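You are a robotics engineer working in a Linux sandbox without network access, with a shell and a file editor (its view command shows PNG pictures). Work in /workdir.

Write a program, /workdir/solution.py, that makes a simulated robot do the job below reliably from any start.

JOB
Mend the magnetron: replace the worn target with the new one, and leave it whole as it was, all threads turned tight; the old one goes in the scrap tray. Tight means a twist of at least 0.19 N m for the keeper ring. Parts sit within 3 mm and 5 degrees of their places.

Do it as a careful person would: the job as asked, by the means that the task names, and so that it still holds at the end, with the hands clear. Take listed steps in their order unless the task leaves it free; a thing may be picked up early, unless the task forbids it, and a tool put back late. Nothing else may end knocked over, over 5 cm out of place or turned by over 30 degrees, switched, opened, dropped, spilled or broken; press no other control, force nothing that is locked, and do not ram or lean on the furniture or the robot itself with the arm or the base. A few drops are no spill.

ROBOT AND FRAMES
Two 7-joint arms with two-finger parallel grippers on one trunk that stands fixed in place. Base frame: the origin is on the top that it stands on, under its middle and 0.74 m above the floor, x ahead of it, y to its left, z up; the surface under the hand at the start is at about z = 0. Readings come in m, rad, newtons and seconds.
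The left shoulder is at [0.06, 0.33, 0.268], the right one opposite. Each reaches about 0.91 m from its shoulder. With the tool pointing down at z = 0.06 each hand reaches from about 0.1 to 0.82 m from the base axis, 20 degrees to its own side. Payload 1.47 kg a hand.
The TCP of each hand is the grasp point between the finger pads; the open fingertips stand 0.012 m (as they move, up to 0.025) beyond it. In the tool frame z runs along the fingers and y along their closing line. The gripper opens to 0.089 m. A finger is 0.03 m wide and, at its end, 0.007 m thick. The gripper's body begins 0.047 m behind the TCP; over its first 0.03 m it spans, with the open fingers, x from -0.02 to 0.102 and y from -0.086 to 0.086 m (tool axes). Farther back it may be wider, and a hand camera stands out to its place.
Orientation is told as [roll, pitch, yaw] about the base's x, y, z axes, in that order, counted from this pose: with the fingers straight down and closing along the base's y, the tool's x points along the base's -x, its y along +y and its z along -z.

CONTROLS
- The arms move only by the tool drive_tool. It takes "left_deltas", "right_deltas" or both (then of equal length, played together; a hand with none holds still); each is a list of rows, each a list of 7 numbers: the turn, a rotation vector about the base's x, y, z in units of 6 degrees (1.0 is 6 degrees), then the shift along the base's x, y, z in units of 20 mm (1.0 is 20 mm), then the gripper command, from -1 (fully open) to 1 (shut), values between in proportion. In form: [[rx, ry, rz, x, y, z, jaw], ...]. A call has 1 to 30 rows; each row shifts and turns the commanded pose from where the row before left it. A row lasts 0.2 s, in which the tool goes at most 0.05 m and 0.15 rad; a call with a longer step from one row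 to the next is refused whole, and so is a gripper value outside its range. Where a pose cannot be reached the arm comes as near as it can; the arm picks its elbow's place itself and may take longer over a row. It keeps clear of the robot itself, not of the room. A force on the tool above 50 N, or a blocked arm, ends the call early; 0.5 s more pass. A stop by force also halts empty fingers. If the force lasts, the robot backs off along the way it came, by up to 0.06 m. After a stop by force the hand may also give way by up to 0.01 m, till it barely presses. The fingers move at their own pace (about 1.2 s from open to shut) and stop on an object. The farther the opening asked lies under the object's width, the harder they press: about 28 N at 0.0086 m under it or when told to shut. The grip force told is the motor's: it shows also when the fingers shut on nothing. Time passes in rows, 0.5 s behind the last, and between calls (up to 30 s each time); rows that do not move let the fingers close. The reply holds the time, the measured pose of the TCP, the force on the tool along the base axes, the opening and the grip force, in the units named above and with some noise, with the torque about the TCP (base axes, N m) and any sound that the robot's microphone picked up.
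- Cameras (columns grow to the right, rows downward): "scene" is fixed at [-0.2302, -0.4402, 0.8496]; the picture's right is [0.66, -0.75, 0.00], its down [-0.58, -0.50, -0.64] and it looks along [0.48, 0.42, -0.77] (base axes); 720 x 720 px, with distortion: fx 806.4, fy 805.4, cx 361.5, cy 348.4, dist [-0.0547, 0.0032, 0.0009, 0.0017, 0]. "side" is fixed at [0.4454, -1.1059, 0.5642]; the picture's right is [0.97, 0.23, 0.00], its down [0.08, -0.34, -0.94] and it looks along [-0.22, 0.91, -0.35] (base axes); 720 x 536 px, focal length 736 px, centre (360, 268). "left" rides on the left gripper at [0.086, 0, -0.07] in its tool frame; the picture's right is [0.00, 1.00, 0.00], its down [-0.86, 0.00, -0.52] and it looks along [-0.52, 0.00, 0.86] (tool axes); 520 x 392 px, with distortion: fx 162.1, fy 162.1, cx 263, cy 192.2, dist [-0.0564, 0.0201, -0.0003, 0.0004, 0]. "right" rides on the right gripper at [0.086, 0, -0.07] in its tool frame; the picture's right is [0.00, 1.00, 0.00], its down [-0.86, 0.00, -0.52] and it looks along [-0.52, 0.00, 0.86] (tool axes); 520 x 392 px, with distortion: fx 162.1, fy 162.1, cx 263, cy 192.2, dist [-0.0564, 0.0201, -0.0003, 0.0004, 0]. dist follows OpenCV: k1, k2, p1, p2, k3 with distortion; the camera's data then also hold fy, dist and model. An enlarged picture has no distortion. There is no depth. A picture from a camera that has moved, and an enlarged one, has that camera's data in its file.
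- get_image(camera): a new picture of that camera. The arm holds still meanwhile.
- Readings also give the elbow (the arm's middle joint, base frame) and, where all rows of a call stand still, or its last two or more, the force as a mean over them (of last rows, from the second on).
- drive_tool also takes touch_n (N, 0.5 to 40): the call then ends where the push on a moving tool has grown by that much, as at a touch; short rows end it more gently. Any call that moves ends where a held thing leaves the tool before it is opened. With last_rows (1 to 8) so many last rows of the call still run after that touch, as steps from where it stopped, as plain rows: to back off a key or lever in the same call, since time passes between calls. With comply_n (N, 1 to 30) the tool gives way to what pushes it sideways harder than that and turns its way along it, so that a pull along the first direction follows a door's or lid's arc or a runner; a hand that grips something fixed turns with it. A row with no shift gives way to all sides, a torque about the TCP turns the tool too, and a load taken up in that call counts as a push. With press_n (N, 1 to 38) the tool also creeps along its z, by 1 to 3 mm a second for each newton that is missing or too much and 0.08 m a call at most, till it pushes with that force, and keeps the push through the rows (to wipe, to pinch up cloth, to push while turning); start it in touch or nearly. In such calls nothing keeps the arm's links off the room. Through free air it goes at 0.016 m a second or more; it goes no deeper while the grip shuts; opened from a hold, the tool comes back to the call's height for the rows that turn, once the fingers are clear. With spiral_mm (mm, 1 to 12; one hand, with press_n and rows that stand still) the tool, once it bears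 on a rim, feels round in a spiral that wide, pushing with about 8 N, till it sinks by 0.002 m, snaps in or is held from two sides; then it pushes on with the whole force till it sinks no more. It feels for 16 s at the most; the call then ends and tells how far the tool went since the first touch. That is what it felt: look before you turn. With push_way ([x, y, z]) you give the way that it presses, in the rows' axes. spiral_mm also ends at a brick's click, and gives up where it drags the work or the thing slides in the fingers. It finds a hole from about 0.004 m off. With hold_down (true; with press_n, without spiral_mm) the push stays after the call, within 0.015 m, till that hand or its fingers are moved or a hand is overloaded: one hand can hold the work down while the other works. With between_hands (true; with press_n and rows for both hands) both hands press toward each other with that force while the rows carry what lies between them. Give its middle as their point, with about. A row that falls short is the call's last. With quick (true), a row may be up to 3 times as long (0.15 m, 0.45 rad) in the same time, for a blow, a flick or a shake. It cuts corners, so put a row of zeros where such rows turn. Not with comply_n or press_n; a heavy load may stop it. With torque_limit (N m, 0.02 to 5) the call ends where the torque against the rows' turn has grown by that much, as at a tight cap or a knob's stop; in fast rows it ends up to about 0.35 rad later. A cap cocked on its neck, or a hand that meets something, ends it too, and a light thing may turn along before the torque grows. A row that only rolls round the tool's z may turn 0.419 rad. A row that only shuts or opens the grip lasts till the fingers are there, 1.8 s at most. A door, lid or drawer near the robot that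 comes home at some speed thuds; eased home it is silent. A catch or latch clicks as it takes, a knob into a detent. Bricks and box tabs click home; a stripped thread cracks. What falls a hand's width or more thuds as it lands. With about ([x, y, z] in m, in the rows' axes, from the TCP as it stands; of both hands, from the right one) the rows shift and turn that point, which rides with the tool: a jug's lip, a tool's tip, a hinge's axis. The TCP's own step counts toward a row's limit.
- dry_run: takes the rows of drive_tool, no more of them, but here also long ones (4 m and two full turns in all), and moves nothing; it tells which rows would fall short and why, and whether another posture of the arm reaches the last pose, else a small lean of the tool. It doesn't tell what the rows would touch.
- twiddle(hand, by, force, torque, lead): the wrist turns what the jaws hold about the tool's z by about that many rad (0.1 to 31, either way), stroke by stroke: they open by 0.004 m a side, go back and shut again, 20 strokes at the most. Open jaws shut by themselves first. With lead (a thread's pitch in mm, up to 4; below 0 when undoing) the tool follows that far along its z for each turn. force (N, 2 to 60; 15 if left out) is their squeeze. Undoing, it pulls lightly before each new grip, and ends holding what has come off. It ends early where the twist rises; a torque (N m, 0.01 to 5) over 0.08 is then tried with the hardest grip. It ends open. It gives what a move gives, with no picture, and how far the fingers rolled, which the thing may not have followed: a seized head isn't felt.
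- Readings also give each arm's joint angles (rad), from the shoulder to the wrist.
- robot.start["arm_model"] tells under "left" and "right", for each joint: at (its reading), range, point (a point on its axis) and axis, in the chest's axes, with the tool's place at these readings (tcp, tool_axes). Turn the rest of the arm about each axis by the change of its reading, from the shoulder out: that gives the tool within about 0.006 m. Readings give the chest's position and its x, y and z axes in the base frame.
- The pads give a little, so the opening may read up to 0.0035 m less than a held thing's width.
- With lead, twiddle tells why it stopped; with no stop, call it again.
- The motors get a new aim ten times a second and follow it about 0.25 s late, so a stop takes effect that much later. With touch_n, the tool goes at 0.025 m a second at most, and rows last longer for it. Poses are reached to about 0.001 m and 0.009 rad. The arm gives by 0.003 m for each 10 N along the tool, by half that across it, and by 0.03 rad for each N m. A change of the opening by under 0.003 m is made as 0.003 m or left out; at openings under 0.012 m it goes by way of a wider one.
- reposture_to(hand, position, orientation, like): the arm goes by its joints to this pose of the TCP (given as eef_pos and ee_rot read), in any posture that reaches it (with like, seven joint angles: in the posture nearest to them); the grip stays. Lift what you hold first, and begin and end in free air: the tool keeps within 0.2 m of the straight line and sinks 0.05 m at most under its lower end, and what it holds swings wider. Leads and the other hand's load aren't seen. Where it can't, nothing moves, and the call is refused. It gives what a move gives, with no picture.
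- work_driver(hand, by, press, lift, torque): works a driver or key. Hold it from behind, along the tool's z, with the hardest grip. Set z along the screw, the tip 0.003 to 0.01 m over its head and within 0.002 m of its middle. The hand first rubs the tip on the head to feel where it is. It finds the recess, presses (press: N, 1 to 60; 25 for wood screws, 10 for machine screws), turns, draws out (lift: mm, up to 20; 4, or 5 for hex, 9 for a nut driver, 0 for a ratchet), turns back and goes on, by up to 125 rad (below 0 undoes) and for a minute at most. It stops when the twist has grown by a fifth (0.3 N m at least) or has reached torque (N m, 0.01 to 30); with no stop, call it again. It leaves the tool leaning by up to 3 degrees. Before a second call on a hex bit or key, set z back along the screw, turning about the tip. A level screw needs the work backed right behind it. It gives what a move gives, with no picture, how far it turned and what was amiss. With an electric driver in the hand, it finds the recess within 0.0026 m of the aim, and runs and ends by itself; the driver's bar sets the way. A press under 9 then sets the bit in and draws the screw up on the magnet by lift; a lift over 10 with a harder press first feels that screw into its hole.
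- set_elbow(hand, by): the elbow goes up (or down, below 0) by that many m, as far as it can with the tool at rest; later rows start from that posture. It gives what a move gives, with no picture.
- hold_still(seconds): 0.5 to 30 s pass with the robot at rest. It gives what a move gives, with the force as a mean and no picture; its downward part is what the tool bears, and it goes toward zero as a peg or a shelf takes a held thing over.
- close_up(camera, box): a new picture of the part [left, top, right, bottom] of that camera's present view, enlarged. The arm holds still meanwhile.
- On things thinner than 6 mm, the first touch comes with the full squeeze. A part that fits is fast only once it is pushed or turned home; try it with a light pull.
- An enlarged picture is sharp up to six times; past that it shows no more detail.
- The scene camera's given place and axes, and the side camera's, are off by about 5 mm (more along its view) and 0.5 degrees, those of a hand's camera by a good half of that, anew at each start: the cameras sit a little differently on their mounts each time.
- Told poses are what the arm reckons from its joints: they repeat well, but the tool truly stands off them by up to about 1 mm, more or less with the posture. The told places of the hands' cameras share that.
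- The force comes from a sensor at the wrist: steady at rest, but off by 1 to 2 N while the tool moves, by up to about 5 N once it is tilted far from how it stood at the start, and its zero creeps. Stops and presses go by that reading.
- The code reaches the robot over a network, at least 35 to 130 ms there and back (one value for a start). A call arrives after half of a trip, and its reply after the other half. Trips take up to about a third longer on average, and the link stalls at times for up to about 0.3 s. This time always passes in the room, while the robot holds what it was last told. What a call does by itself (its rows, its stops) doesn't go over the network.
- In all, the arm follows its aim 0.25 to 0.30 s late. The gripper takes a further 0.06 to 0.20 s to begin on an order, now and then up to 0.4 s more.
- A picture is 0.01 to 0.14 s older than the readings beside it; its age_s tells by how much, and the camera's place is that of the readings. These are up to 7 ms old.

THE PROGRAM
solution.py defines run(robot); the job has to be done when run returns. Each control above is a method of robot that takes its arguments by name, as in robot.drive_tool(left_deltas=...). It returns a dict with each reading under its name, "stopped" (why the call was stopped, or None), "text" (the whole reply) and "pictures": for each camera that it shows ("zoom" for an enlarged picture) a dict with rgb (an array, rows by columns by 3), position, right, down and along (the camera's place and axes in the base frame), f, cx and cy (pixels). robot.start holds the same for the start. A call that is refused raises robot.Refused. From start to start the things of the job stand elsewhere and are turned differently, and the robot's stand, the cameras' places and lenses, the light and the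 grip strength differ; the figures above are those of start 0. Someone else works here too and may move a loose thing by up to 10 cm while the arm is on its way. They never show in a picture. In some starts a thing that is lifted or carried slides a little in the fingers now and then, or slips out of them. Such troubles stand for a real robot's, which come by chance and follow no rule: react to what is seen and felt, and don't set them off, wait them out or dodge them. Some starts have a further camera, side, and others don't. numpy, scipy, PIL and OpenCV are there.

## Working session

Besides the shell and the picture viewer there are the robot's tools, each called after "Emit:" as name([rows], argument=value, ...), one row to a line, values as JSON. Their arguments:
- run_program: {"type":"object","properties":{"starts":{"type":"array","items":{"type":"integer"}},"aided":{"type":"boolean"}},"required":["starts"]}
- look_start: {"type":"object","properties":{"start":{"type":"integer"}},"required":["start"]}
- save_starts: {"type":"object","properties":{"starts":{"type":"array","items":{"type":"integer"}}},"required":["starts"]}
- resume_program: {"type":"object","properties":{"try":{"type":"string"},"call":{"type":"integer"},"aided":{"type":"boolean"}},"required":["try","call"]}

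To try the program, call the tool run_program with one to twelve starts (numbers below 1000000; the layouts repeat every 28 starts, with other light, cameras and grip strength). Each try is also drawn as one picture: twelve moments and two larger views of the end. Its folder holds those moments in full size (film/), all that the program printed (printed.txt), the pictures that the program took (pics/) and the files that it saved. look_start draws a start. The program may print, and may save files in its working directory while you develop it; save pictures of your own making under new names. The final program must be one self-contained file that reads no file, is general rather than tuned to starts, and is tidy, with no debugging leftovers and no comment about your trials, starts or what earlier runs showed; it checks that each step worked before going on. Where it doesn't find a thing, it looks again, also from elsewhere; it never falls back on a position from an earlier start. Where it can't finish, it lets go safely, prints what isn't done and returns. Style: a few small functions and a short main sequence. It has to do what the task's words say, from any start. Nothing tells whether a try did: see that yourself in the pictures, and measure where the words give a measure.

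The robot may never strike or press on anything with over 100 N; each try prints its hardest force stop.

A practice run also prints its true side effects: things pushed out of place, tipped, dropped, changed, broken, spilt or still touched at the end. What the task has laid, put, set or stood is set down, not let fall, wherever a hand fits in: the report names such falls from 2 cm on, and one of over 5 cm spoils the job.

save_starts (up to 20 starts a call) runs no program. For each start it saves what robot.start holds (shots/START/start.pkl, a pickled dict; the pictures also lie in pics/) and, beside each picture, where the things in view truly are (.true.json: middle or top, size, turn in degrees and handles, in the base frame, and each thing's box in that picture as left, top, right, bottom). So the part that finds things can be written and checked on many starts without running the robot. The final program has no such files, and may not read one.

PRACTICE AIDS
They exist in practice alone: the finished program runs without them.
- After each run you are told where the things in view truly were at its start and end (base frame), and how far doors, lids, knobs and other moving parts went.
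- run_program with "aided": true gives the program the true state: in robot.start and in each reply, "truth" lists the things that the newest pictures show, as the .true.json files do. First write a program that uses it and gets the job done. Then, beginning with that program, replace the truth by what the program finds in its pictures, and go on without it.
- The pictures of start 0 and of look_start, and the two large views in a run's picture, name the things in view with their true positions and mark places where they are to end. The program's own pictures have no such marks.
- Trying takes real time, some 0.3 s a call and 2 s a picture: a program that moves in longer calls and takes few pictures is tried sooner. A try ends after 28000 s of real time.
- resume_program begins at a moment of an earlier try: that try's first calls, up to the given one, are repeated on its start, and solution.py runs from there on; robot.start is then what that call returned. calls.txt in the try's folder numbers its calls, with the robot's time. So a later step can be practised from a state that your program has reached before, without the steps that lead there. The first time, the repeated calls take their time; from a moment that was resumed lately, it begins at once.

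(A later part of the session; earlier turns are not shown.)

```bash
cd /workdir && ls && wc -l s2/* && cat s2/a_head.py s2/b_shapes.py
```

```text
__pycache__
build.sh
build2.sh
dv.py
ed.py
exp.py
ik.py
last.sh
lay.py
lib.py
mont.py
my
pics
rmap.py
runs
s2
shots
show.py
solution.py
src
start0
summ.py
t_mask.py
tile.py
v
  101 s2/a_head.py
  103 s2/b_shapes.py
  137 s2/c_sight.py
   62 s2/d_things.py
  124 s2/e_bench.py
  217 s2/f_hand.py
  140 s2/g_find.py
  169 s2/h_handle.py
  194 s2/i_steps.py
   72 s2/z_dev.py
 1319 total
"""Replace the worn target of a magnetron.

One arm does the work and its hand camera finds the things by their edges.
Every grasp and every fit begins with a close look and ends with a check.
Lengths are in m and angles in rad, except that shapes are drawn in mm.
"""
from dataclasses import dataclass, field
from functools import cached_property
from itertools import product

import cv2
import numpy as np
from scipy import ndimage
from scipy.optimize import least_squares
from scipy.spatial.transform import Rotation

TAU = 2 * np.pi
UP = np.array([0.0, 0.0, 1.0])


class Failure(Exception):
    """The job cannot be finished."""


class Mishap(Exception):
    """A step went wrong in a way that a new attempt can mend."""


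# --------------------------------------------------------------------- geometry

def unit(v):
    return v / np.maximum(np.linalg.norm(v, axis=-1, keepdims=True), 1e-12)


def wrap(angle):
    return (angle + np.pi) % TAU - np.pi


def heading(angle):
    return np.stack([np.cos(angle), np.sin(angle), np.zeros_like(angle)], axis=-1)


def bearing(v):
    return np.arctan2(v[..., 1], v[..., 0])


def rotation(vector):
    return Rotation.from_rotvec(vector).as_matrix()


def at_height(point, z):
    return np.array([point[0], point[1], z])


def apart(a, b):
    """Horizontal distance."""
    return np.linalg.norm(np.asarray(a)[..., :2] - np.asarray(b)[..., :2], axis=-1)


def around(count):
    return np.arange(count) * TAU / count


def steps(half, step):
    return np.arange(-half, half + step / 2, step)


def lattice(xs, ys, zs=(0.0,)):
    return np.stack(np.meshgrid(xs, ys, zs, indexing="ij"), axis=-1).reshape(-1, 3)


@dataclass
class Frame:
    """Where a rigid thing is and how it is turned."""
    position: np.ndarray
    axes: np.ndarray = field(default_factory=lambda: np.eye(3))

    def __matmul__(self, inner):
        return Frame(self.place(inner.position), self.axes @ inner.axes)

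    def place(self, points):
        return self.position + points @ self.axes.T

    def local(self, points):
        return (points - self.position) @ self.axes

    def seen_from(self, outer):
        return Frame(outer.local(self.position), outer.axes.T @ self.axes)

    def nudged(self, shift, turn=(0.0, 0.0, 0.0)):
        return Frame(self.position + shift, rotation(turn) @ self.axes)

    @property
    def tilt(self):
        return np.arccos(np.clip(self.axes[2, 2], -1, 1))

    @property
    def turn(self):
        return np.arctan2(self.axes[1, 0] - self.axes[0, 1], self.axes[0, 0] + self.axes[1, 1])


# ----------------------------------------------------------------------- shapes

class Shape:
    """A rigid body: points on its edges, the edges' directions, and a test for its inside."""

    def __init__(self, points, tangents, contains):
        self.points, self.tangents, self.contains = points, tangents, contains

    def __add__(self, other):
        return Shape(np.vstack([self.points, other.points]), np.vstack([self.tangents, other.tangents]),
                     lambda p: self.contains(p) | other.contains(p))

    def moved(self, x=0.0, y=0.0, z=0.0):
        shift = np.array([x, y, z]) / 1000
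        return Shape(self.points + shift, self.tangents, lambda p: self.contains(p - shift))

    def plain(self):
        """The same body as a thing that only hides others."""
        return Shape(self.points[:0], self.tangents[:0], self.contains)

    @cached_property
    def skin(self):
        """Points all over the surface, a millimetre apart."""
        spans = [np.arange(low + 0.0005, high, 0.001) for low, high in zip(self.points.min(0), self.points.max(0))]
        points = lattice(*spans)
        solid = self.contains(points).reshape([len(span) for span in spans])
        return points[(solid & ~ndimage.binary_erosion(solid)).ravel()]

    def edges(self, frame, eye):
        """The edges that can be seen from the eye, in the body's own axes."""
        rays = unit(frame.local(eye) - self.points)
        depths = np.cumsum(np.geomspace(0.0006, 0.004, 60))[:, None, None]
        seen = ~self.contains(self.points + depths * rays).any(axis=0)
        return self.points[seen], self.tangents[seen]


def turned(*profile, count=48):
    """A body turned about z from a closed profile of (radius, z) corners."""
    profile = np.array(profile, dtype=float)
    low = profile[:, 1].min() - 1
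    section = np.zeros((int(10 * np.ptp(profile[:, 1])) + 20, int(10 * profile[:, 0].max()) + 10), np.uint8)
    cv2.fillPoly(section, [np.int32(np.round(10 * (profile - (0, low))))], 1)
    section = cv2.erode(section, np.ones((3, 3), np.uint8)).astype(bool)

    def contains(p):
        row = np.clip(1e4 * p[..., 2] - 10 * low, 0, section.shape[0] - 1)
        column = np.minimum(1e4 * np.hypot(p[..., 0], p[..., 1]), section.shape[1] - 1)
        return section[row.astype(int), column.astype(int)]

    circles = [(r * heading(around(count)) + z * UP) / 1000 for r, z in profile if r > 0]
    return Shape(np.vstack(circles), np.tile(heading(around(count) + TAU / 4), (len(circles), 1)), contains)


def disc(radius, bottom, top, count=48):
    return turned((0, bottom), (radius, bottom), (radius, top), (0, top), count=count)


def block(xs, ys, zs, spacing=5):
    """A box with its level edges."""
    low, high = np.array([xs, ys, zs], dtype=float).T
    along_x = lattice(np.arange(low[0] + spacing / 2, high[0], spacing), ys, zs)
    along_y = lattice(xs, np.arange(low[1] + spacing / 2, high[1], spacing), zs)
    tangents = np.repeat(np.eye(3)[:2], [len(along_x), len(along_y)], axis=0)
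    return Shape(np.vstack([along_x, along_y]) / 1000, tangents,
                 lambda p: np.all((1000 * p > low + 0.1) & (1000 * p < high - 0.1), axis=-1))



def tray_shape():
    """A square tray with a thin wall."""
    side = np.vstack([lattice([x], steps(42, 6), [z]) for x, z in ((59.6, 24), (58.1, 25.5), (53.5, 4), (56, 0))])
    turns = [rotation(UP * angle) for angle in around(4)]
    return Shape(np.vstack([side @ turn.T for turn in turns]) / 1000,
                 np.repeat([turn[:, 1] for turn in turns], len(side), axis=0),
                 lambda p: (np.max(abs(p[..., :2]), axis=-1) < 0.0595) & (p[..., 2] < 0.025)
                 & ((np.max(abs(p[..., :2]), axis=-1) > 0.0565) | (p[..., 2] < 0.0038)))


BASE = block((-65.25, 65.25), (-90.5, 90.5), (0, 5.6)) + turned((0, 5), (56.4, 5), (56.5, 17), (0, 17))
BOLTS = [disc(4, 17, 22).moved(*46 * heading(angle)[:2]) for angle in around(8) + TAU / 16]
BOLTS += [disc(4, 5, 10).moved(x, y) for x, y in product((-54, 54), (-79, 79))]
FITTINGS = sum(BOLTS, block((50, 65), (-19, 19), (5, 17)) + block((-10, 10), (-76, -56), (5, 16)))
CATHODE = turned((0, 17), (29.5, 17), (29.5, 32), (26.4, 32), (26.4, 46), (22.2, 46), (22.2, 61.6),
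                 (20.2, 61.6), (20.2, 60), (0, 60))
BARE_MAGNETRON = BASE + FITTINGS + CATHODE + disc(6.5, 5, 112).moved(y=-66)
WHOLE_MAGNETRON = (BASE + disc(28, 101.7, 103.2) + turned((0, 125), (10.45, 130.1), (0, 130.1)).moved(y=-66)
                   + (disc(29.5, 15, 75) + disc(26, 75, 99) + block((-6, 6), (-55, -28), (101, 104))
                      + (disc(11, 101, 130) + disc(6, 5, 101)).moved(y=-66)).plain())
SHUTTER = (disc(28, 0.5, 2.15).moved(x=66.3) + block((12, 41), (-6, 6), (0, 2.4), spacing=2)
           + turned((0, 20), (10.9, 28.6), (0, 30), count=32) + disc(11, 0, 29).plain())
CHIMNEY = turned((23.05, 1.1), (24, 0), (26, 0.5), (26, 23.4), (25.6, 24.2), (24, 24.2), (23.05, 23.1))
SHIELD = turned((26.8, 1), (27.8, 0), (29.6, 0.3), (29.6, 42.4), (28.7, 43.5), (22.75, 43.5), (22.75, 49.1),
                (21.4, 50.5), (19.6, 50.3), (19.6, 40), (26.8, 40))
RING = turned((22.25, 1), (23.2, 0), (25.5, 0.3), (25.6, 13.9), (24.7, 15.15), (17.95, 15.15), (16.55, 13.5),
              (16.6, 12), (22.25, 12))
WORN_TARGET = turned((0, 0), (19.06, 0.5), (19.1, 5.95), (15.4, 6.5), (11, 2.7), (6.65, 6.5), (0, 6.5))
NEW_TARGET = disc(19.1, 0.2, 5.9)
STAND = turned((0, 0), (30.07, 0), (30.07, 5.7), (28.1, 7.85), (12.1, 7.85), (12.1, 26), (0, 26))
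STAND_HEIGHT = 0.026
TRAY = tray_shape()
TRAY_FLOOR = 0.004
```

```bash
cd /workdir && cat s2/c_sight.py s2/d_things.py s2/e_bench.py
```

```text
# --------------------------------------------------------------------- pictures

def sample(image, pixels):
    """The image's values at pixels (..., 2), interpolated."""
    flat = np.clip(pixels, -9, 9999).astype(np.float32).reshape(-1, 2)
    padded = np.resize(flat, (len(flat) // 1024 + 1, 1024, 2))
    values = cv2.remap(image, padded, None, cv2.INTER_LINEAR, borderMode=cv2.BORDER_REPLICATE)
    return values.reshape((-1,) + image.shape[2:])[:len(flat)].reshape(pixels.shape[:-1] + image.shape[2:])


class View:
    """A picture and the camera that took it; the mount error corrects the camera's told place."""

    def __init__(self, picture, mount_error=np.zeros(6)):
        self.rgb = np.asarray(picture["rgb"], dtype=np.float32)
        self.told = Frame(np.array(picture["position"], dtype=float),
                          np.array([picture["right"], picture["down"], picture["along"]], dtype=float).T)
        self.focal = np.array([picture["f"], picture.get("fy", picture["f"])])
        self.centre = np.array([picture["cx"], picture["cy"]])
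        self.dist = picture.get("dist")
        self.gradients = {}
        self.correct(mount_error)

    def correct(self, mount_error):
        self.camera = self.told @ Frame(mount_error[:3], rotation(mount_error[3:]))

    def project(self, points):
        local = self.camera.local(points)
        xy = local[..., :2] / np.maximum(local[..., 2:], 1e-3)
        if self.dist is not None:
            r2 = np.minimum(np.sum(xy ** 2, axis=-1, keepdims=True), 9.0)
            xy = xy * (1 + self.dist[0] * r2 + self.dist[1] * r2 ** 2)
        return xy * self.focal + self.centre

    def inside(self, pixels):
        height, width = self.rgb.shape[:2]
        return (abs(pixels[..., 0] - width / 2) < width / 2 - 4) & (abs(pixels[..., 1] - height / 2) < height / 2 - 4)

    def outline(self, points, tangents):
        """Pixels of edge points, and the edges' normals in the picture."""
        pixels = self.project(points)
        return pixels, unit(self.project(points + 1e-4 * tangents) - pixels)[..., ::-1] * (1, -1)

    def contrast(self, pixels, normals, blur):
        """How clearly the picture shows an edge with this normal at these pixels, from 0 to 1."""
        if blur not in self.gradients:
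            logs = cv2.GaussianBlur(np.log(self.rgb + 20), (0, 0), blur)
            gx, gy = (cv2.Sobel(logs, -1, *order, scale=blur / 8) for order in ((1, 0), (0, 1)))
            self.gradients[blur] = np.stack([np.sum(g, axis=-1) for g in (gx * gx, gx * gy, gy * gy)], axis=-1)
        xx, xy, yy = np.moveaxis(sample(self.gradients[blur], pixels), -1, 0)
        nx, ny = np.moveaxis(normals.astype(np.float32), -1, 0)
        across = np.maximum(nx * nx * xx + 2 * nx * ny * xy + ny * ny * yy, 0)
        strength = np.maximum(np.sqrt(across) - 2 * np.sqrt(np.maximum(xx + yy - across, 0)), 0)
        return self.inside(pixels) * strength / (strength + 0.025)

    def nearest_edges(self, pixels, normals, reach):
        """The best edge within reach along each normal: how far off it is, and its contrast."""
        offsets = steps(reach + 0.5, 0.5)
        line = self.contrast(pixels[:, None] + offsets[:, None] * normals[:, None], normals[:, None], 1.0)
        before, here, after = line[:, :-2], line[:, 1:-1], line[:, 2:]
        peaks = here * ((here > before) & (here >= after) & (here > 0.2))
        exact = offsets[1:-1] + 0.25 * (before - after) / np.minimum(before - 2 * here + after, -1e-6)
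        best = np.arange(len(line)), np.argmax(peaks * np.exp(-(offsets[1:-1] / (0.6 * reach)) ** 2), axis=1)
        return np.where(peaks[best] > 0, exact[best], 0), peaks[best]


def match_edges(layout, spread, reaches):
    """Adjust parameters, each free by about its spread, until the model's edges lie on the pictures'.

    layout(parameters) gives (view, points, tangents) for each picture.
    Returns the parameters and the share of the edges that were found.
    """
    def misses(x):
        gaps = [weights * np.sum((view.project(points) - pixels) * normals, axis=-1)
                for (view, points, _), (pixels, normals, weights) in zip(layout(x * spread), targets)]
        return np.concatenate(gaps + [0.3 * x])

    x = np.zeros(len(spread))
    for reach in reaches:
        targets = []
        for view, points, tangents in layout(x * spread):
            pixels, normals = view.outline(points, tangents)
            offsets, weights = view.nearest_edges(pixels, normals, reach)
            targets.append((pixels + offsets[:, None] * normals, normals, weights))
        fit = least_squares(misses, x, loss="cauchy", f_scale=reach / 6, max_nfev=6)
        x = fit.x
    weights = np.concatenate([target[2] for target in targets])
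    return x * spread, np.mean(abs(fit.fun[:len(weights)]) < weights)


def scan(shape, frame, shifts, views, step):
    """How well the two best pictures show the shape at each of the shifts, which lie a step apart."""
    middle = frame.nudged(shifts.mean(axis=0))
    scores = []
    for view in views:
        points, tangents = (a[::len(a) // 100 + 1] for a in shape.edges(middle, view.camera.position))
        pixels, normals = view.outline(frame.place(points) + shifts[:, None], tangents @ frame.axes.T)
        blur = 0.5 * step * view.focal[0] / np.linalg.norm(middle.position - view.camera.position)
        scores.append(view.contrast(pixels, normals, max(1.0, round(2 * blur) / 2)).mean(axis=1))
    return np.sort(scores, axis=0)[-2:].mean(axis=0)


def refine(shape, frame, views, spread, reaches=(6, 4, 3, 2.5)):
    """The shape's exact frame, given a near one, and the share of its edges that were found."""
    seen = [(view, *shape.edges(frame, view.camera.position)) for view in views]

    def layout(step):
        moved = frame.nudged(step[:3], step[3:])
        return [(view, moved.place(points), tangents @ moved.axes.T) for view, points, tangents in seen]

    step, support = match_edges(layout, np.array(spread), reaches)
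    return frame.nudged(step[:3], step[3:]), support


def best_few(points, scores, count, distance):
    """Indices of the highest scores whose points lie at least the distance apart."""
    chosen, scores = [], np.array(scores, dtype=float)
    while len(chosen) < count and np.isfinite(scores).any():
        chosen.append(np.argmax(scores))
        scores[np.linalg.norm(points - points[chosen[-1]], axis=1) < distance] = -np.inf
    return chosen


def measure(thing, guess, views):
    """The thing's frame near the guess, and the share of its edges that were found.

    A tilt away from the guess is only believed if it is distinct.
    """
    shifts = lattice(steps(0.005, 0.001), steps(0.005, 0.001), steps(0.006, 0.001) - 0.003)
    scores = scan(thing.shape, guess, shifts, views, 0.001) - 4 * np.linalg.norm(shifts, axis=1)
    turn = 0.0 if thing.round else 0.03
    frame, support = max((refine(thing.shape, guess.nudged(shifts[k]), views, [0.002] * 3 + [0, 0, turn], (4, 3, 2.5))
                          for k in best_few(shifts, scores, 3, 0.0018)), key=lambda fit: fit[1])
    tilted, more = refine(thing.shape, frame, views, [0.002] * 3 + [0.06, 0.06, turn], (10, 8, 6, 4, 3, 2.5))
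    return (tilted, more) if tilted.seen_from(frame).tilt > 0.035 and more > support + 0.04 else (frame, support)


# ----------------------------------------------------------------------- things

def attitudes(tilts=(), turns=(0.0,)):
    """Ways in which a thing may lie: upright at each turn, and tilted toward eight sides."""
    return ([rotation(UP * turn) for turn in turns]
            + [rotation(tilt * heading(side)) for tilt in tilts for side in around(8 if tilt < 3 else 1)])


@dataclass(eq=False)
class Thing:
    name: str
    shape: Shape
    attitudes: list
    round: bool = True
    floors: tuple = (0.0,)      # heights on which it may stand
    seat: Frame = None          # its place on the magnetron
    frame: Frame = None         # where it was last seen
    lost: bool = True

    def put_at(self, frame):
        self.frame, self.lost = frame, False

    def is_seat(self, frame):
        return self.seat is not None and np.linalg.norm(frame.position - self.seat.position) < 0.006

    @cached_property
    def middle(self):
        return (self.shape.points.min(axis=0) + self.shape.points.max(axis=0)) / 2

    @cached_property
    def radius(self):
        return np.linalg.norm(self.shape.points - self.middle, axis=1).max()

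    @property
    def centre(self):
        return self.frame.place(self.middle)


@dataclass(eq=False)
class Part(Thing):
    width: float = 0.0          # between the fingers
    reach: float = 0.006        # how far the fingertips go past half its height
    push_at: float = None       # the height at which shut fingers are put to press it home
    either_way_up: bool = False
    screwed: bool = False
    grip_side: float = None     # the direction in which it was last gripped, in its own axes


def make_parts():
    """Shutter, chimney, ground shield, keeper ring, worn and new target, with seats in the magnetron's axes."""
    one_sided = attitudes((0.4, 0.8, np.pi / 2, np.pi - 0.8, np.pi - 0.4, np.pi))
    two_sided = attitudes((0.4, 0.8, np.pi / 2))
    return [Part("shutter", SHUTTER, attitudes(turns=around(36)), round=False, width=0.022, reach=-0.003,
                 seat=Frame(np.array([0, -0.0654, 0.101]), rotation(UP * np.pi / 2)), push_at=0.035),
            Part("chimney", CHIMNEY, two_sided, seat=Frame(0.075 * UP), width=0.052, either_way_up=True),
            Part("ground shield", SHIELD, one_sided, seat=Frame(0.032 * UP), width=0.059, reach=0.002, push_at=0.0475),
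            Part("keeper ring", RING, one_sided, seat=Frame(0.0547 * UP), width=0.051, screwed=True),
            Part("worn target", WORN_TARGET, one_sided, seat=Frame(0.06 * UP), width=0.038, either_way_up=True),
            Part("new target", NEW_TARGET, two_sided, seat=Frame(0.06 * UP), width=0.038, either_way_up=True,
                 floors=(0.0, STAND_HEIGHT))]


# -------------------------------------------------------------------- the bench

CELL = 0.005
CORNER = np.array([-0.05, -0.80])
GRID = lattice(CORNER[0] + CELL * np.arange(150), CORNER[1] + CELL * np.arange(320)).reshape(150, 320, 3)


def on_grid(layer, points):
    """The values of a map of the bench under the points."""
    return sample(layer.astype(np.float32), ((points[..., :2] - CORNER) / CELL)[..., ::-1])


def signed_distance(blocked):
    return CELL * (ndimage.distance_transform_edt(~blocked) - ndimage.distance_transform_edt(blocked))


def bare_top(view):
    """Where a whole picture shows the blue top; the white gripper body tells the colour cast."""
    logs = np.log(cv2.GaussianBlur(view.rgb, (0, 0), 0.8) + 8)
    tints = logs[..., ::2] - logs[..., 1:2]
    red, blue = np.moveaxis(tints - np.median(tints[-40:, 180:340], axis=(0, 1)), -1, 0)
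    bluish = blue - red > 0.2
    if not bluish.any():
        return bluish
    depth, hue, light = (a - np.median(a[bluish]) for a in (np.log(np.maximum(blue - red, 1e-3)),
                                                           np.arctan2(blue, -red), logs[..., 1]))
    patches, _ = ndimage.label(ndimage.binary_opening((depth > -1.2) & (abs(hue) < 0.4) & (light > -0.7), iterations=2))
    return (patches > 0) & (np.bincount(patches.ravel())[patches] > 2000)


def free_cells(views):
    """The cells of the grid that some picture shows bare."""
    free = np.zeros(GRID.shape[:2], bool)
    for view in views:
        pixels, eye = view.project(GRID), view.camera.position
        free |= ((apart(GRID, eye) < 1.6 * eye[2]) & view.inside(pixels)
                 & (sample(bare_top(view).astype(np.float32), pixels) > 0.9))
    return ndimage.binary_closing(ndimage.binary_opening(free))


class Relief:
    """How high things stand over each millimetre of the bench, with a tight and with a roomy margin."""

    def __init__(self, things, clutter):
        heights = cv2.resize(clutter.astype(np.float32), None, fx=5, fy=5)
        for thing in things:
            points = thing.frame.place(thing.shape.skin)
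            np.maximum.at(heights, self.cells(points), points[:, 2] + 0.0005)
        self.tight, self.roomy = (cv2.dilate(heights, cv2.getStructuringElement(cv2.MORPH_ELLIPSE, (size, size)))
                                  for size in (3, 19))
        self.covered = self.tight[self.cells(GRID)] > 0

    def cells(self, points):
        index = np.clip(np.round(1000 * (points[..., :2] - CORNER)) + 2, 0, 5 * np.array(GRID.shape[:2]) - 1)
        return index[..., 0].astype(int), index[..., 1].astype(int)

    def gap(self, points, roomy=False):
        """How far a body of points (..., n, 3) can sink before it touches."""
        return np.min(points[..., 2] - (self.roomy if roomy else self.tight)[self.cells(points)], axis=-1)


def lack(need, have):
    return np.maximum(need - have, 0)


class Bench:
    """What is known of the top and of the things on it."""

    def __init__(self):
        self.parts = make_parts()
        self.magnetron = Thing("magnetron", WHOLE_MAGNETRON, attitudes(turns=around(36)), round=False)
        self.tray = Thing("scrap tray", TRAY, attitudes(turns=around(36)[:9]), round=False)
        self.stand = Thing("new target on its stand", STAND + NEW_TARGET.moved(z=1000 * STAND_HEIGHT), attitudes())
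        self.free = np.zeros(GRID.shape[:2], bool)
        self.clutter = np.zeros(GRID.shape[:2])

    def others(self, without):
        return [thing for thing in (self.magnetron, self.tray, self.stand, *self.parts)
                if thing is not without and not thing.lost]

    def rivals(self, thing):
        """The known things that a search might take for this one."""
        return [other for other in self.others(thing) if type(other) is type(thing) and not other.is_seat(other.frame)]

    def relief(self, without=None):
        return Relief(self.others(without), self.clutter)

    def map_clutter(self):
        """Take what is neither bare nor known for a thing of someone else's, the taller the wider it is."""
        unknown = ndimage.binary_opening(~self.free & (signed_distance(self.relief().covered) > 0.012), iterations=3)
        self.clutter = unknown * np.minimum(0.06 - 2.5 * signed_distance(unknown), 0.27)

    def in_tray(self, part):
        inside = self.tray.frame.local(part.centre)
        return not part.lost and np.max(abs(inside[:2])) < 0.045 and inside[2] < 0.025

    def parking(self, part, shoulder):
        """Bare places near the magnetron with room for the hand all round, the best first."""
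        room = signed_distance(~self.free | self.relief(part).covered)
        span = apart(GRID, shoulder)
        costs = (apart(GRID, self.magnetron.frame.position) + 10 * (lack(0.29, span) + lack(span, 0.62))
                 + 20 * lack(part.radius + 0.02, room) + 3 * lack(part.radius + 0.045, room)
                 + 3 * lack(0.13, signed_distance(self.clutter > 0)))
        spots = GRID.reshape(-1, 3)
        level = rotation(UP * part.frame.turn)
        return [Frame(spots[k] - at_height(level @ part.middle, 0), level)
                for k in best_few(spots, -costs.ravel(), 3, 0.04)]


def resting_frames(thing, views, spots, step, relief):
    """Frames in which the thing might rest with its middle over one of the spots, and how well each is seen."""
    frames, scores = [], []
    for axes, floor in product(thing.attitudes, thing.floors):
        frame = Frame(-axes @ thing.middle, axes)
        body = frame.place(thing.shape.points[::len(thing.shape.points) // 100 + 1])
        heights = np.maximum(-relief.gap(body + spots[:, None]), floor - body[:, 2].min())
        shifts = spots + UP * heights[:, None]
        score = scan(thing.shape, frame, shifts, views, step) * (1 - 0.2 * np.sin(frame.tilt))
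        for k in best_few(spots, score, 3, 0.02):
            frames.append(frame.nudged(shifts[k]))
            scores.append(score[k])
    return frames, np.array(scores)
```

```bash
cd /workdir && cat s2/f_hand.py s2/g_find.py
```

```text
# --------------------------------------------------------------------- the hand

POINTING_DOWN = np.diag([-1.0, 1.0, -1.0])
FULL_OPENING = 0.089
PLAY = 0.011            # by how much open fingers are wider than a part


def tip_length(opening):
    """How far the fingertips stand beyond the TCP; the fingers swing on 55 mm links."""
    return np.sqrt(0.055 ** 2 - (opening / 2 - 0.009) ** 2) - 0.030


def fingers(width):
    """Points on the fingers, from open to shut on this width, in tool axes."""
    ys = width / 2 + np.linspace(0.002, 0.008 + PLAY / 2, 5)
    return lattice(steps(0.015, 0.003), [*ys, *-ys], tip_length(width) - np.array([0, 0.012, 0.024]))


def hand_body(width):
    """Points on the finger links, the gripper's body, its camera and the wrist, in tool axes."""
    links = [lattice(steps(0.02, 0.008), np.array([-1, 1]) * ((width + PLAY) / 2 + out), [tip_length(width) - back])
             for out, back in ((0.012, 0.03), (0.02, 0.036), (0.031, 0.045), (0.042, 0.053))]
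    wrist = [0.05 * heading(around(16)) - UP * back for back in (0.075, 0.12, 0.18, 0.25)]
    return np.vstack([*links, *wrist, lattice([-0.02, 0, 0.02], steps(0.06, 0.01), [-0.047]),
                      lattice(np.linspace(0.03, 0.108, 9), steps(0.024, 0.008), [-0.047])])


@dataclass
class Pose:
    """A tool pose. The yaw is not wrapped; the lean is a rotation vector in tool axes."""
    position: np.ndarray
    yaw: float
    lean: np.ndarray = field(default_factory=lambda: np.zeros(3))

    @cached_property
    def frame(self):
        return Frame(self.position, rotation(UP * self.yaw) @ POINTING_DOWN @ rotation(self.lean))

    @staticmethod
    def of(frame, yaw_near):
        yaw = yaw_near + wrap(Frame(frame.position, frame.axes @ POINTING_DOWN).turn - yaw_near)
        lean = Rotation.from_matrix(frame.seen_from(Pose(frame.position, yaw).frame).axes).as_rotvec()
        return Pose(frame.position, yaw, lean)

    def shifted(self, shift, turn=0.0):
        return Pose(self.position + shift, self.yaw + turn, self.lean)

    def at(self, z):
        return Pose(at_height(self.position, z), self.yaw, self.lean)

    def angle_to(self, other):
        return abs(other.yaw - self.yaw) + np.linalg.norm(other.lean - self.lean)

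    def line_to(self, goal, step, turn_step):
        """Evenly spaced poses from here (left out) to the goal."""
        count = max(np.linalg.norm(goal.position - self.position) / step, self.angle_to(goal) / turn_step, 1)
        return [Pose(self.position + share * (goal.position - self.position), self.yaw + share * (goal.yaw - self.yaw),
                     self.lean + share * (goal.lean - self.lean))
                for share in np.linspace(0, 1, int(np.ceil(count - 1e-6)) + 1)[1:]]


class Hand:
    """One arm with its gripper and camera."""

    def __init__(self, robot, name):
        self.robot, self.name, self.reply = robot, name, robot.start
        self.side = 1 if name == "left" else -1
        self.shoulder = at_height(robot.start["arm_model"][name]["point"][0], 0.0)
        self.aim, self.opening, self.sounds = self.pose, FULL_OPENING, ""
        self.load = self.hold = None        # the part that it carries, and its frame in tool axes
        self.lens = View(robot.start["pictures"][name])
        self.mount, self.mount_error = self.lens.told.seen_from(self.pose.frame), np.zeros(6)

    def reading(self, key):
        return np.array(self.reply[f"{self.name}_{key}"], dtype=float)

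    @property
    def position(self):
        return self.reading("eef_pos")

    @property
    def pose(self):
        axes = Rotation.from_euler("xyz", self.reading("ee_rot")).as_matrix() @ POINTING_DOWN
        roll = self.side * self.reading("joint angles")[6]
        return Pose.of(Frame(self.position, axes), self.easy_yaw(self.position) + roll)

    def easy_yaw(self, position):
        """The yaw at which the wrist is in the middle of its range."""
        return bearing(position - self.shoulder) + np.pi

    def stance(self, frame):
        return Pose.of(frame, self.easy_yaw(frame.position))

    def strain(self, pose):
        """A cost that grows toward the ends of the wrist's range and of the arm's reach."""
        roll = abs(pose.yaw - self.easy_yaw(pose.position))
        span = apart(pose.frame.place(-0.247 * UP), self.shoulder)
        return 0.02 * roll + lack(roll, 2.4) + 20 * (lack(span, 0.69) + lack(0.2, span))

    def outline(self):
        """Points on the hand with its load, or on the empty hand at any opening, in tool axes."""
        widths = [self.load.width] if self.load else np.linspace(0, FULL_OPENING - PLAY, 4)
        load = [self.hold.place(self.load.shape.skin[::23])] if self.load else []
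        return np.vstack([*map(fingers, widths), *map(hand_body, widths), *load])

    def rows(self, poses):
        jaw = float(np.clip(1 - 2 * self.opening / FULL_OPENING, -1, 1))
        rows = []
        for a, b in zip([self.aim] + poses, poses):
            turn = Rotation.from_matrix(b.frame.axes @ a.frame.axes.T).as_rotvec() / np.radians(6)
            shift = (np.round(b.position, 4) - np.round(a.position, 4)) / 0.02
            rows.append([*map(float, turn), *map(float, shift), jaw])
        return {f"{self.name}_deltas": rows}

    def drive(self, poses, **options):
        """Run through the poses. Returns False if the move ended on the way."""
        for first in range(0, len(poses), 30):
            chunk = poses[first:first + 30]
            self.reply = self.robot.drive_tool(**self.rows(chunk), **options)
            self.sounds += self.reply["text"]
            if self.reply["stopped"] or "out of reach" in self.reply["text"] or "press_n" in options:
                self.aim = self.pose
                if self.load and "left the tool" in str(self.reply["stopped"]):
                    raise Mishap("it slipped out of the fingers")
                return False
            self.aim = chunk[-1]
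        return True

    def move(self, goal, speed=0.1, turn_speed=0.7, **options):
        return self.drive(self.aim.line_to(goal, speed / 5, turn_speed / 5), **options)

    def feel_down(self, z, speed, force):
        """Go down to z, or until the tool touches something. Returns how far above z it stopped."""
        before = self.aim
        if not self.move(before.at(z), speed, touch_n=force):
            self.aim = before.at(self.position[2])
        return self.position[2] - z

    def settle(self, position):
        """Nudge the aim until the tool is measured over the position; the joints move in small steps."""
        for _ in range(4):
            miss = at_height(position - self.position, 0)
            if np.linalg.norm(miss) < 0.0004:
                break
            self.drive([self.aim.shifted(miss * (1.0 if np.linalg.norm(miss) > 0.001 else 0.6))] * 2)

    def route(self, goal, relief):
        """The way to the goal, or to as near above it as is safe: round the shoulder, and just over all things."""
        way = [self.aim] + self.aim.line_to(goal, 0.007, 0.047)
        least = np.minimum(0.24, np.linspace(*(apart(p.position, self.shoulder) for p in (self.aim, goal)), len(way)))
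        outward = [at_height(pose.position, 0) - self.shoulder for pose in way]
        way = [pose.shifted(unit(out) * lack(span, np.linalg.norm(out))) for pose, out, span in zip(way, outward, least)]
        outline, clearance = self.outline(), 0.013 if self.load else 0.02
        needs = [pose.position[2] + clearance - relief.gap(pose.frame.place(outline), roomy=True) for pose in way]
        needs = np.maximum(ndimage.maximum_filter1d(needs, 5), min(self.aim.position[2], goal.position[2]))
        needs[[0, -1]] = np.maximum(needs[[0, -1]], [self.aim.position[2], goal.position[2]])
        index = np.arange(len(way))
        heights = np.max(needs - 0.007 * abs(index - index[:, None]), axis=1)
        corners = [pose.at(z) for pose, z in zip(way, heights)]
        return corners[:-1:3] + [corners[-1], goal.at(needs[-1])]

    def reaches(self, poses):
        try:
            return "every row is in reach" in self.robot.dry_run(**self.rows(poses))["text"]
        except self.robot.Refused:
            return False

    def go_to_best(self, options, relief):
        """Travel to the cheapest option in reach and return it; each is (cost, pose, poses to follow, ...)."""
        costs = np.array([cost + max(map(self.strain, [pose, *later])) for cost, pose, later, *_ in options])
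        for _ in range(min(len(options), 50)):
            best = np.argmin(costs)
            _, goal, later, *_ = options[best]
            way = self.route(goal, relief)
            if self.reaches(way[:-2:len(way) // 12 + 1] + way[-2:] + later):
                self.follow(way)
                return options[best]
            costs += [0.3 * (goal.angle_to(pose) < 0.3 and apart(goal.position, pose.position) < 0.03)
                      for _, pose, *_ in options]
            costs[best] = np.inf
        raise Mishap("the hand cannot get there")

    def follow(self, way):
        """Go through the corners of a route, then put the elbow back over the line from shoulder to hand."""
        poses = [pose for a, b in zip([self.aim] + way, way) for pose in a.line_to(b, 0.031, 0.145)]
        if not self.drive(poses) and np.linalg.norm(self.position - way[-1].position) > 0.004:
            raise Mishap("the arm was held up")
        if abs(self.reading("joint angles")[4]) > 0.2 and np.linalg.norm(self.aim.lean) < 0.2:
            self.reply = self.robot.set_elbow(hand=self.name, by=0.3)

    def rise(self, relief):
        self.follow(self.route(self.aim.shifted(0.03 * UP), relief))

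    def grip(self, opening):
        self.opening, self.load = opening, None
        self.drive([self.aim] * 2)

    def grips(self, part):
        return abs(self.reading("width") - part.width + 0.0005) < 0.003

    def rest(self):
        self.reply = self.robot.hold_still(seconds=0.5)

    def look(self):
        return View(self.robot.get_image(camera=self.name)["pictures"][self.name], self.mount_error)

    def look_closely(self, point, radius):
        """An enlarged picture of what lies within the radius of the point."""
        self.lens.camera = self.pose.frame @ self.mount
        pixels = self.lens.project(point + radius * unit(lattice(*[(-1, 0, 1)] * 3)))
        size = np.array(self.lens.rgb.shape[1::-1])
        box = size * np.clip(np.max(np.ptp(pixels, axis=0) / size), 1 / 6, 1)
        corner = np.clip((pixels.min(axis=0) + pixels.max(axis=0) - box) / 2, 0, size - box)
        reply = self.robot.close_up(camera=self.name, box=[int(v) for v in (*corner, *(corner + box))])
        return View(reply["pictures"]["zoom"], self.mount_error)


# ---------------------------------------------------------------------- finding

LOOKOUT_HEIGHT = 0.31
SEEN = 0.5              # the share of a thing's edges that must show


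def stand_aside(hand, bench):
    """Swing an arm out to its own side."""
    goal = at_height(hand.shoulder + 0.52 * heading(hand.side * np.pi / 2), 0.34)
    roll = np.clip(hand.aim.yaw - hand.easy_yaw(hand.position), -2.4, 2.4)
    hand.follow(hand.route(Pose(goal, hand.easy_yaw(goal) + roll), bench.relief()))


def hover(hand, bench, point, yaw):
    """Bring the empty hand to about this point and yaw."""
    shifts = [np.zeros(3), *(0.04 * heading(around(6))), *(0.09 * heading(around(6)))]
    poses = [(abs(turn) + 8 * np.linalg.norm(shift), Pose(point + shift, yaw + turn))
             for turn, shift in product(steps(1.5, 0.3), shifts)]
    hand.go_to_best([(cost, hand.stance(pose.frame), []) for cost, pose in poses], bench.relief())


def look_around(hand, bench, point, radius, stations):
    """Close pictures of a point from stations, each a turn of the wrist and a height above the point."""
    hand.opening = FULL_OPENING
    easy, views = hand.easy_yaw(point), []
    for turn, height in stations[::-1 if hand.aim.yaw > easy else 1]:
        hover(hand, bench, point + height * UP, easy + turn)
        views.append(hand.look_closely(point, radius))
    return views


def overview(hand, bench, turn=0.0):
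    """Whole pictures of the bench from two places, looking both ways."""
    hand.opening = FULL_OPENING
    views = []
    for y, yaw in ((0.17, 0), (0.17, np.pi), (-0.15, np.pi), (-0.15, 0)):
        hover(hand, bench, np.array([0.28, y + 0.1 * turn, LOOKOUT_HEIGHT]), yaw + turn)
        views.append(hand.look())
    return views


def see(hand, thing, guess):
    """The thing's frame from one close look, or None if it is not about where it was expected."""
    frame, support = measure(thing, guess, [hand.look_closely(guess.place(thing.middle), thing.radius + 0.015)])
    return frame if support > SEEN else None


def examine(hand, bench, thing, guess):
    """Look at a place from two sides. Returns the frame in which the thing rests there, or None."""
    point, relief = guess.place(thing.middle), bench.relief(thing)
    views = look_around(hand, bench, point, thing.radius + 0.025, [(-0.9, 0.11), (0.9, 0.11)])
    spots = at_height(point, 0) + lattice(steps(0.015, 0.0025), steps(0.015, 0.0025))
    frames, scores = resting_frames(thing, views, spots, 0.0025, relief)
    fits = [measure(thing, frame, views) for frame in [guess] + [frames[k] for k in np.argsort(-scores)[:6]]]
    for frame, support in sorted(fits, key=lambda fit: -fit[1]):
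        body = frame.place(thing.shape.skin)
        heights = [relief.gap(body), *(body[:, 2].min() - floor for floor in thing.floors)]
        if support > SEEN and (thing.is_seat(frame) or np.min(np.abs(heights)) < 0.004):
            return frame
    return None


def calibrate(hand, bench, magnetron, guess):
    """Measure the magnetron's frame and the error of the camera's mount together. Returns the frame, or None."""
    views = look_around(hand, bench, guess.position + 0.01 * UP, 0.125, [(-1.2, 0.17), (0.0, 0.21), (1.2, 0.17)])
    shifts = lattice(steps(0.01, 0.002), steps(0.01, 0.002))
    guess = guess.nudged(shifts[np.argmax(scan(magnetron.shape, guess, shifts, views, 0.004))])
    seen = [(view, *magnetron.shape.edges(guess, view.camera.position)) for view in views]

    def layout(x):
        frame = guess.nudged(x[6:9], x[9] * UP)
        for view in views:
            view.correct(x[:6])
        return [(view, frame.place(points), tangents @ frame.axes.T) for view, points, tangents in seen]

    spread = np.array([0.003] * 3 + [0.005] * 3 + [0.005, 0.005, 0.0007, 0.05])
    x, support = match_edges(layout, spread, (16, 12, 9, 6, 4, 3, 2.5, 2.5))
    if support < 0.6:
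        return None
    hand.mount_error = x[:6]
    return guess.nudged(x[6:9], x[9] * UP)


def lookouts(hand, bench, thing, views):
    """Ever wider sets of pictures in which a thing may show, each with the cells to be searched."""
    if thing.frame is not None:
        point = at_height(thing.centre, 0.01)
        yield look_around(hand, bench, point, 0.14, [(-1.2, 0.2), (0.0, 0.2), (1.2, 0.2)]), apart(GRID, point) < 0.14
    for turn in (0.0, 0.7, -0.7):
        views = views or overview(hand, bench, turn)
        inset = -signed_distance(~free_cells(views))
        yield views, (inset > thing.radius / 2 - 0.03) & (inset < 0.1) & (apart(GRID, hand.shoulder) < 0.78)
        views = None


def guesses(hand, bench, thing, views):
    """Frames in which a lost thing may lie, the likeliest first."""
    if thing.seat is not None and apart(thing.frame.position, thing.seat.position) < 0.03:
        yield thing.seat
    for pictures, cells in lookouts(hand, bench, thing, views):
        for other in bench.rivals(thing):
            cells &= apart(GRID, other.centre) > 0.7 * other.radius
        frames, scores = resting_frames(thing, pictures, GRID[cells], CELL, bench.relief(thing))
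        for k in best_few(np.array([frame.place(thing.middle) for frame in frames]), scores, 3, 0.02):
            yield frames[k]


def find(hand, bench, thing, views=None, check=examine):
    """Search for a thing until a close look confirms it."""
    thing.lost = True
    for guess in guesses(hand, bench, thing, views):
        try:
            frame = check(hand, bench, thing, guess)
        except Mishap:
            continue
        if frame is not None:
            return thing.put_at(frame)
    raise Failure(f"the {thing.name} was not found")


def survey(hand, bench):
    """Find the magnetron, the tray and the new target, and map the rest of the bench."""
    views = overview(hand, bench)
    find(hand, bench, bench.magnetron, views, calibrate)
    bench.magnetron.shape = BARE_MAGNETRON
    for part in bench.parts:
        part.seat = bench.magnetron.frame @ part.seat
    *fitted, new = bench.parts
    for part in fitted:
        part.put_at(part.seat)
    for view in views:
        view.correct(hand.mount_error)
    bench.free = free_cells(views)
    find(hand, bench, bench.tray, views)
    find(hand, bench, bench.stand, views)
    bench.stand.shape = STAND
    new.put_at(bench.stand.frame.nudged(STAND_HEIGHT * UP))
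    bench.map_clutter()
```

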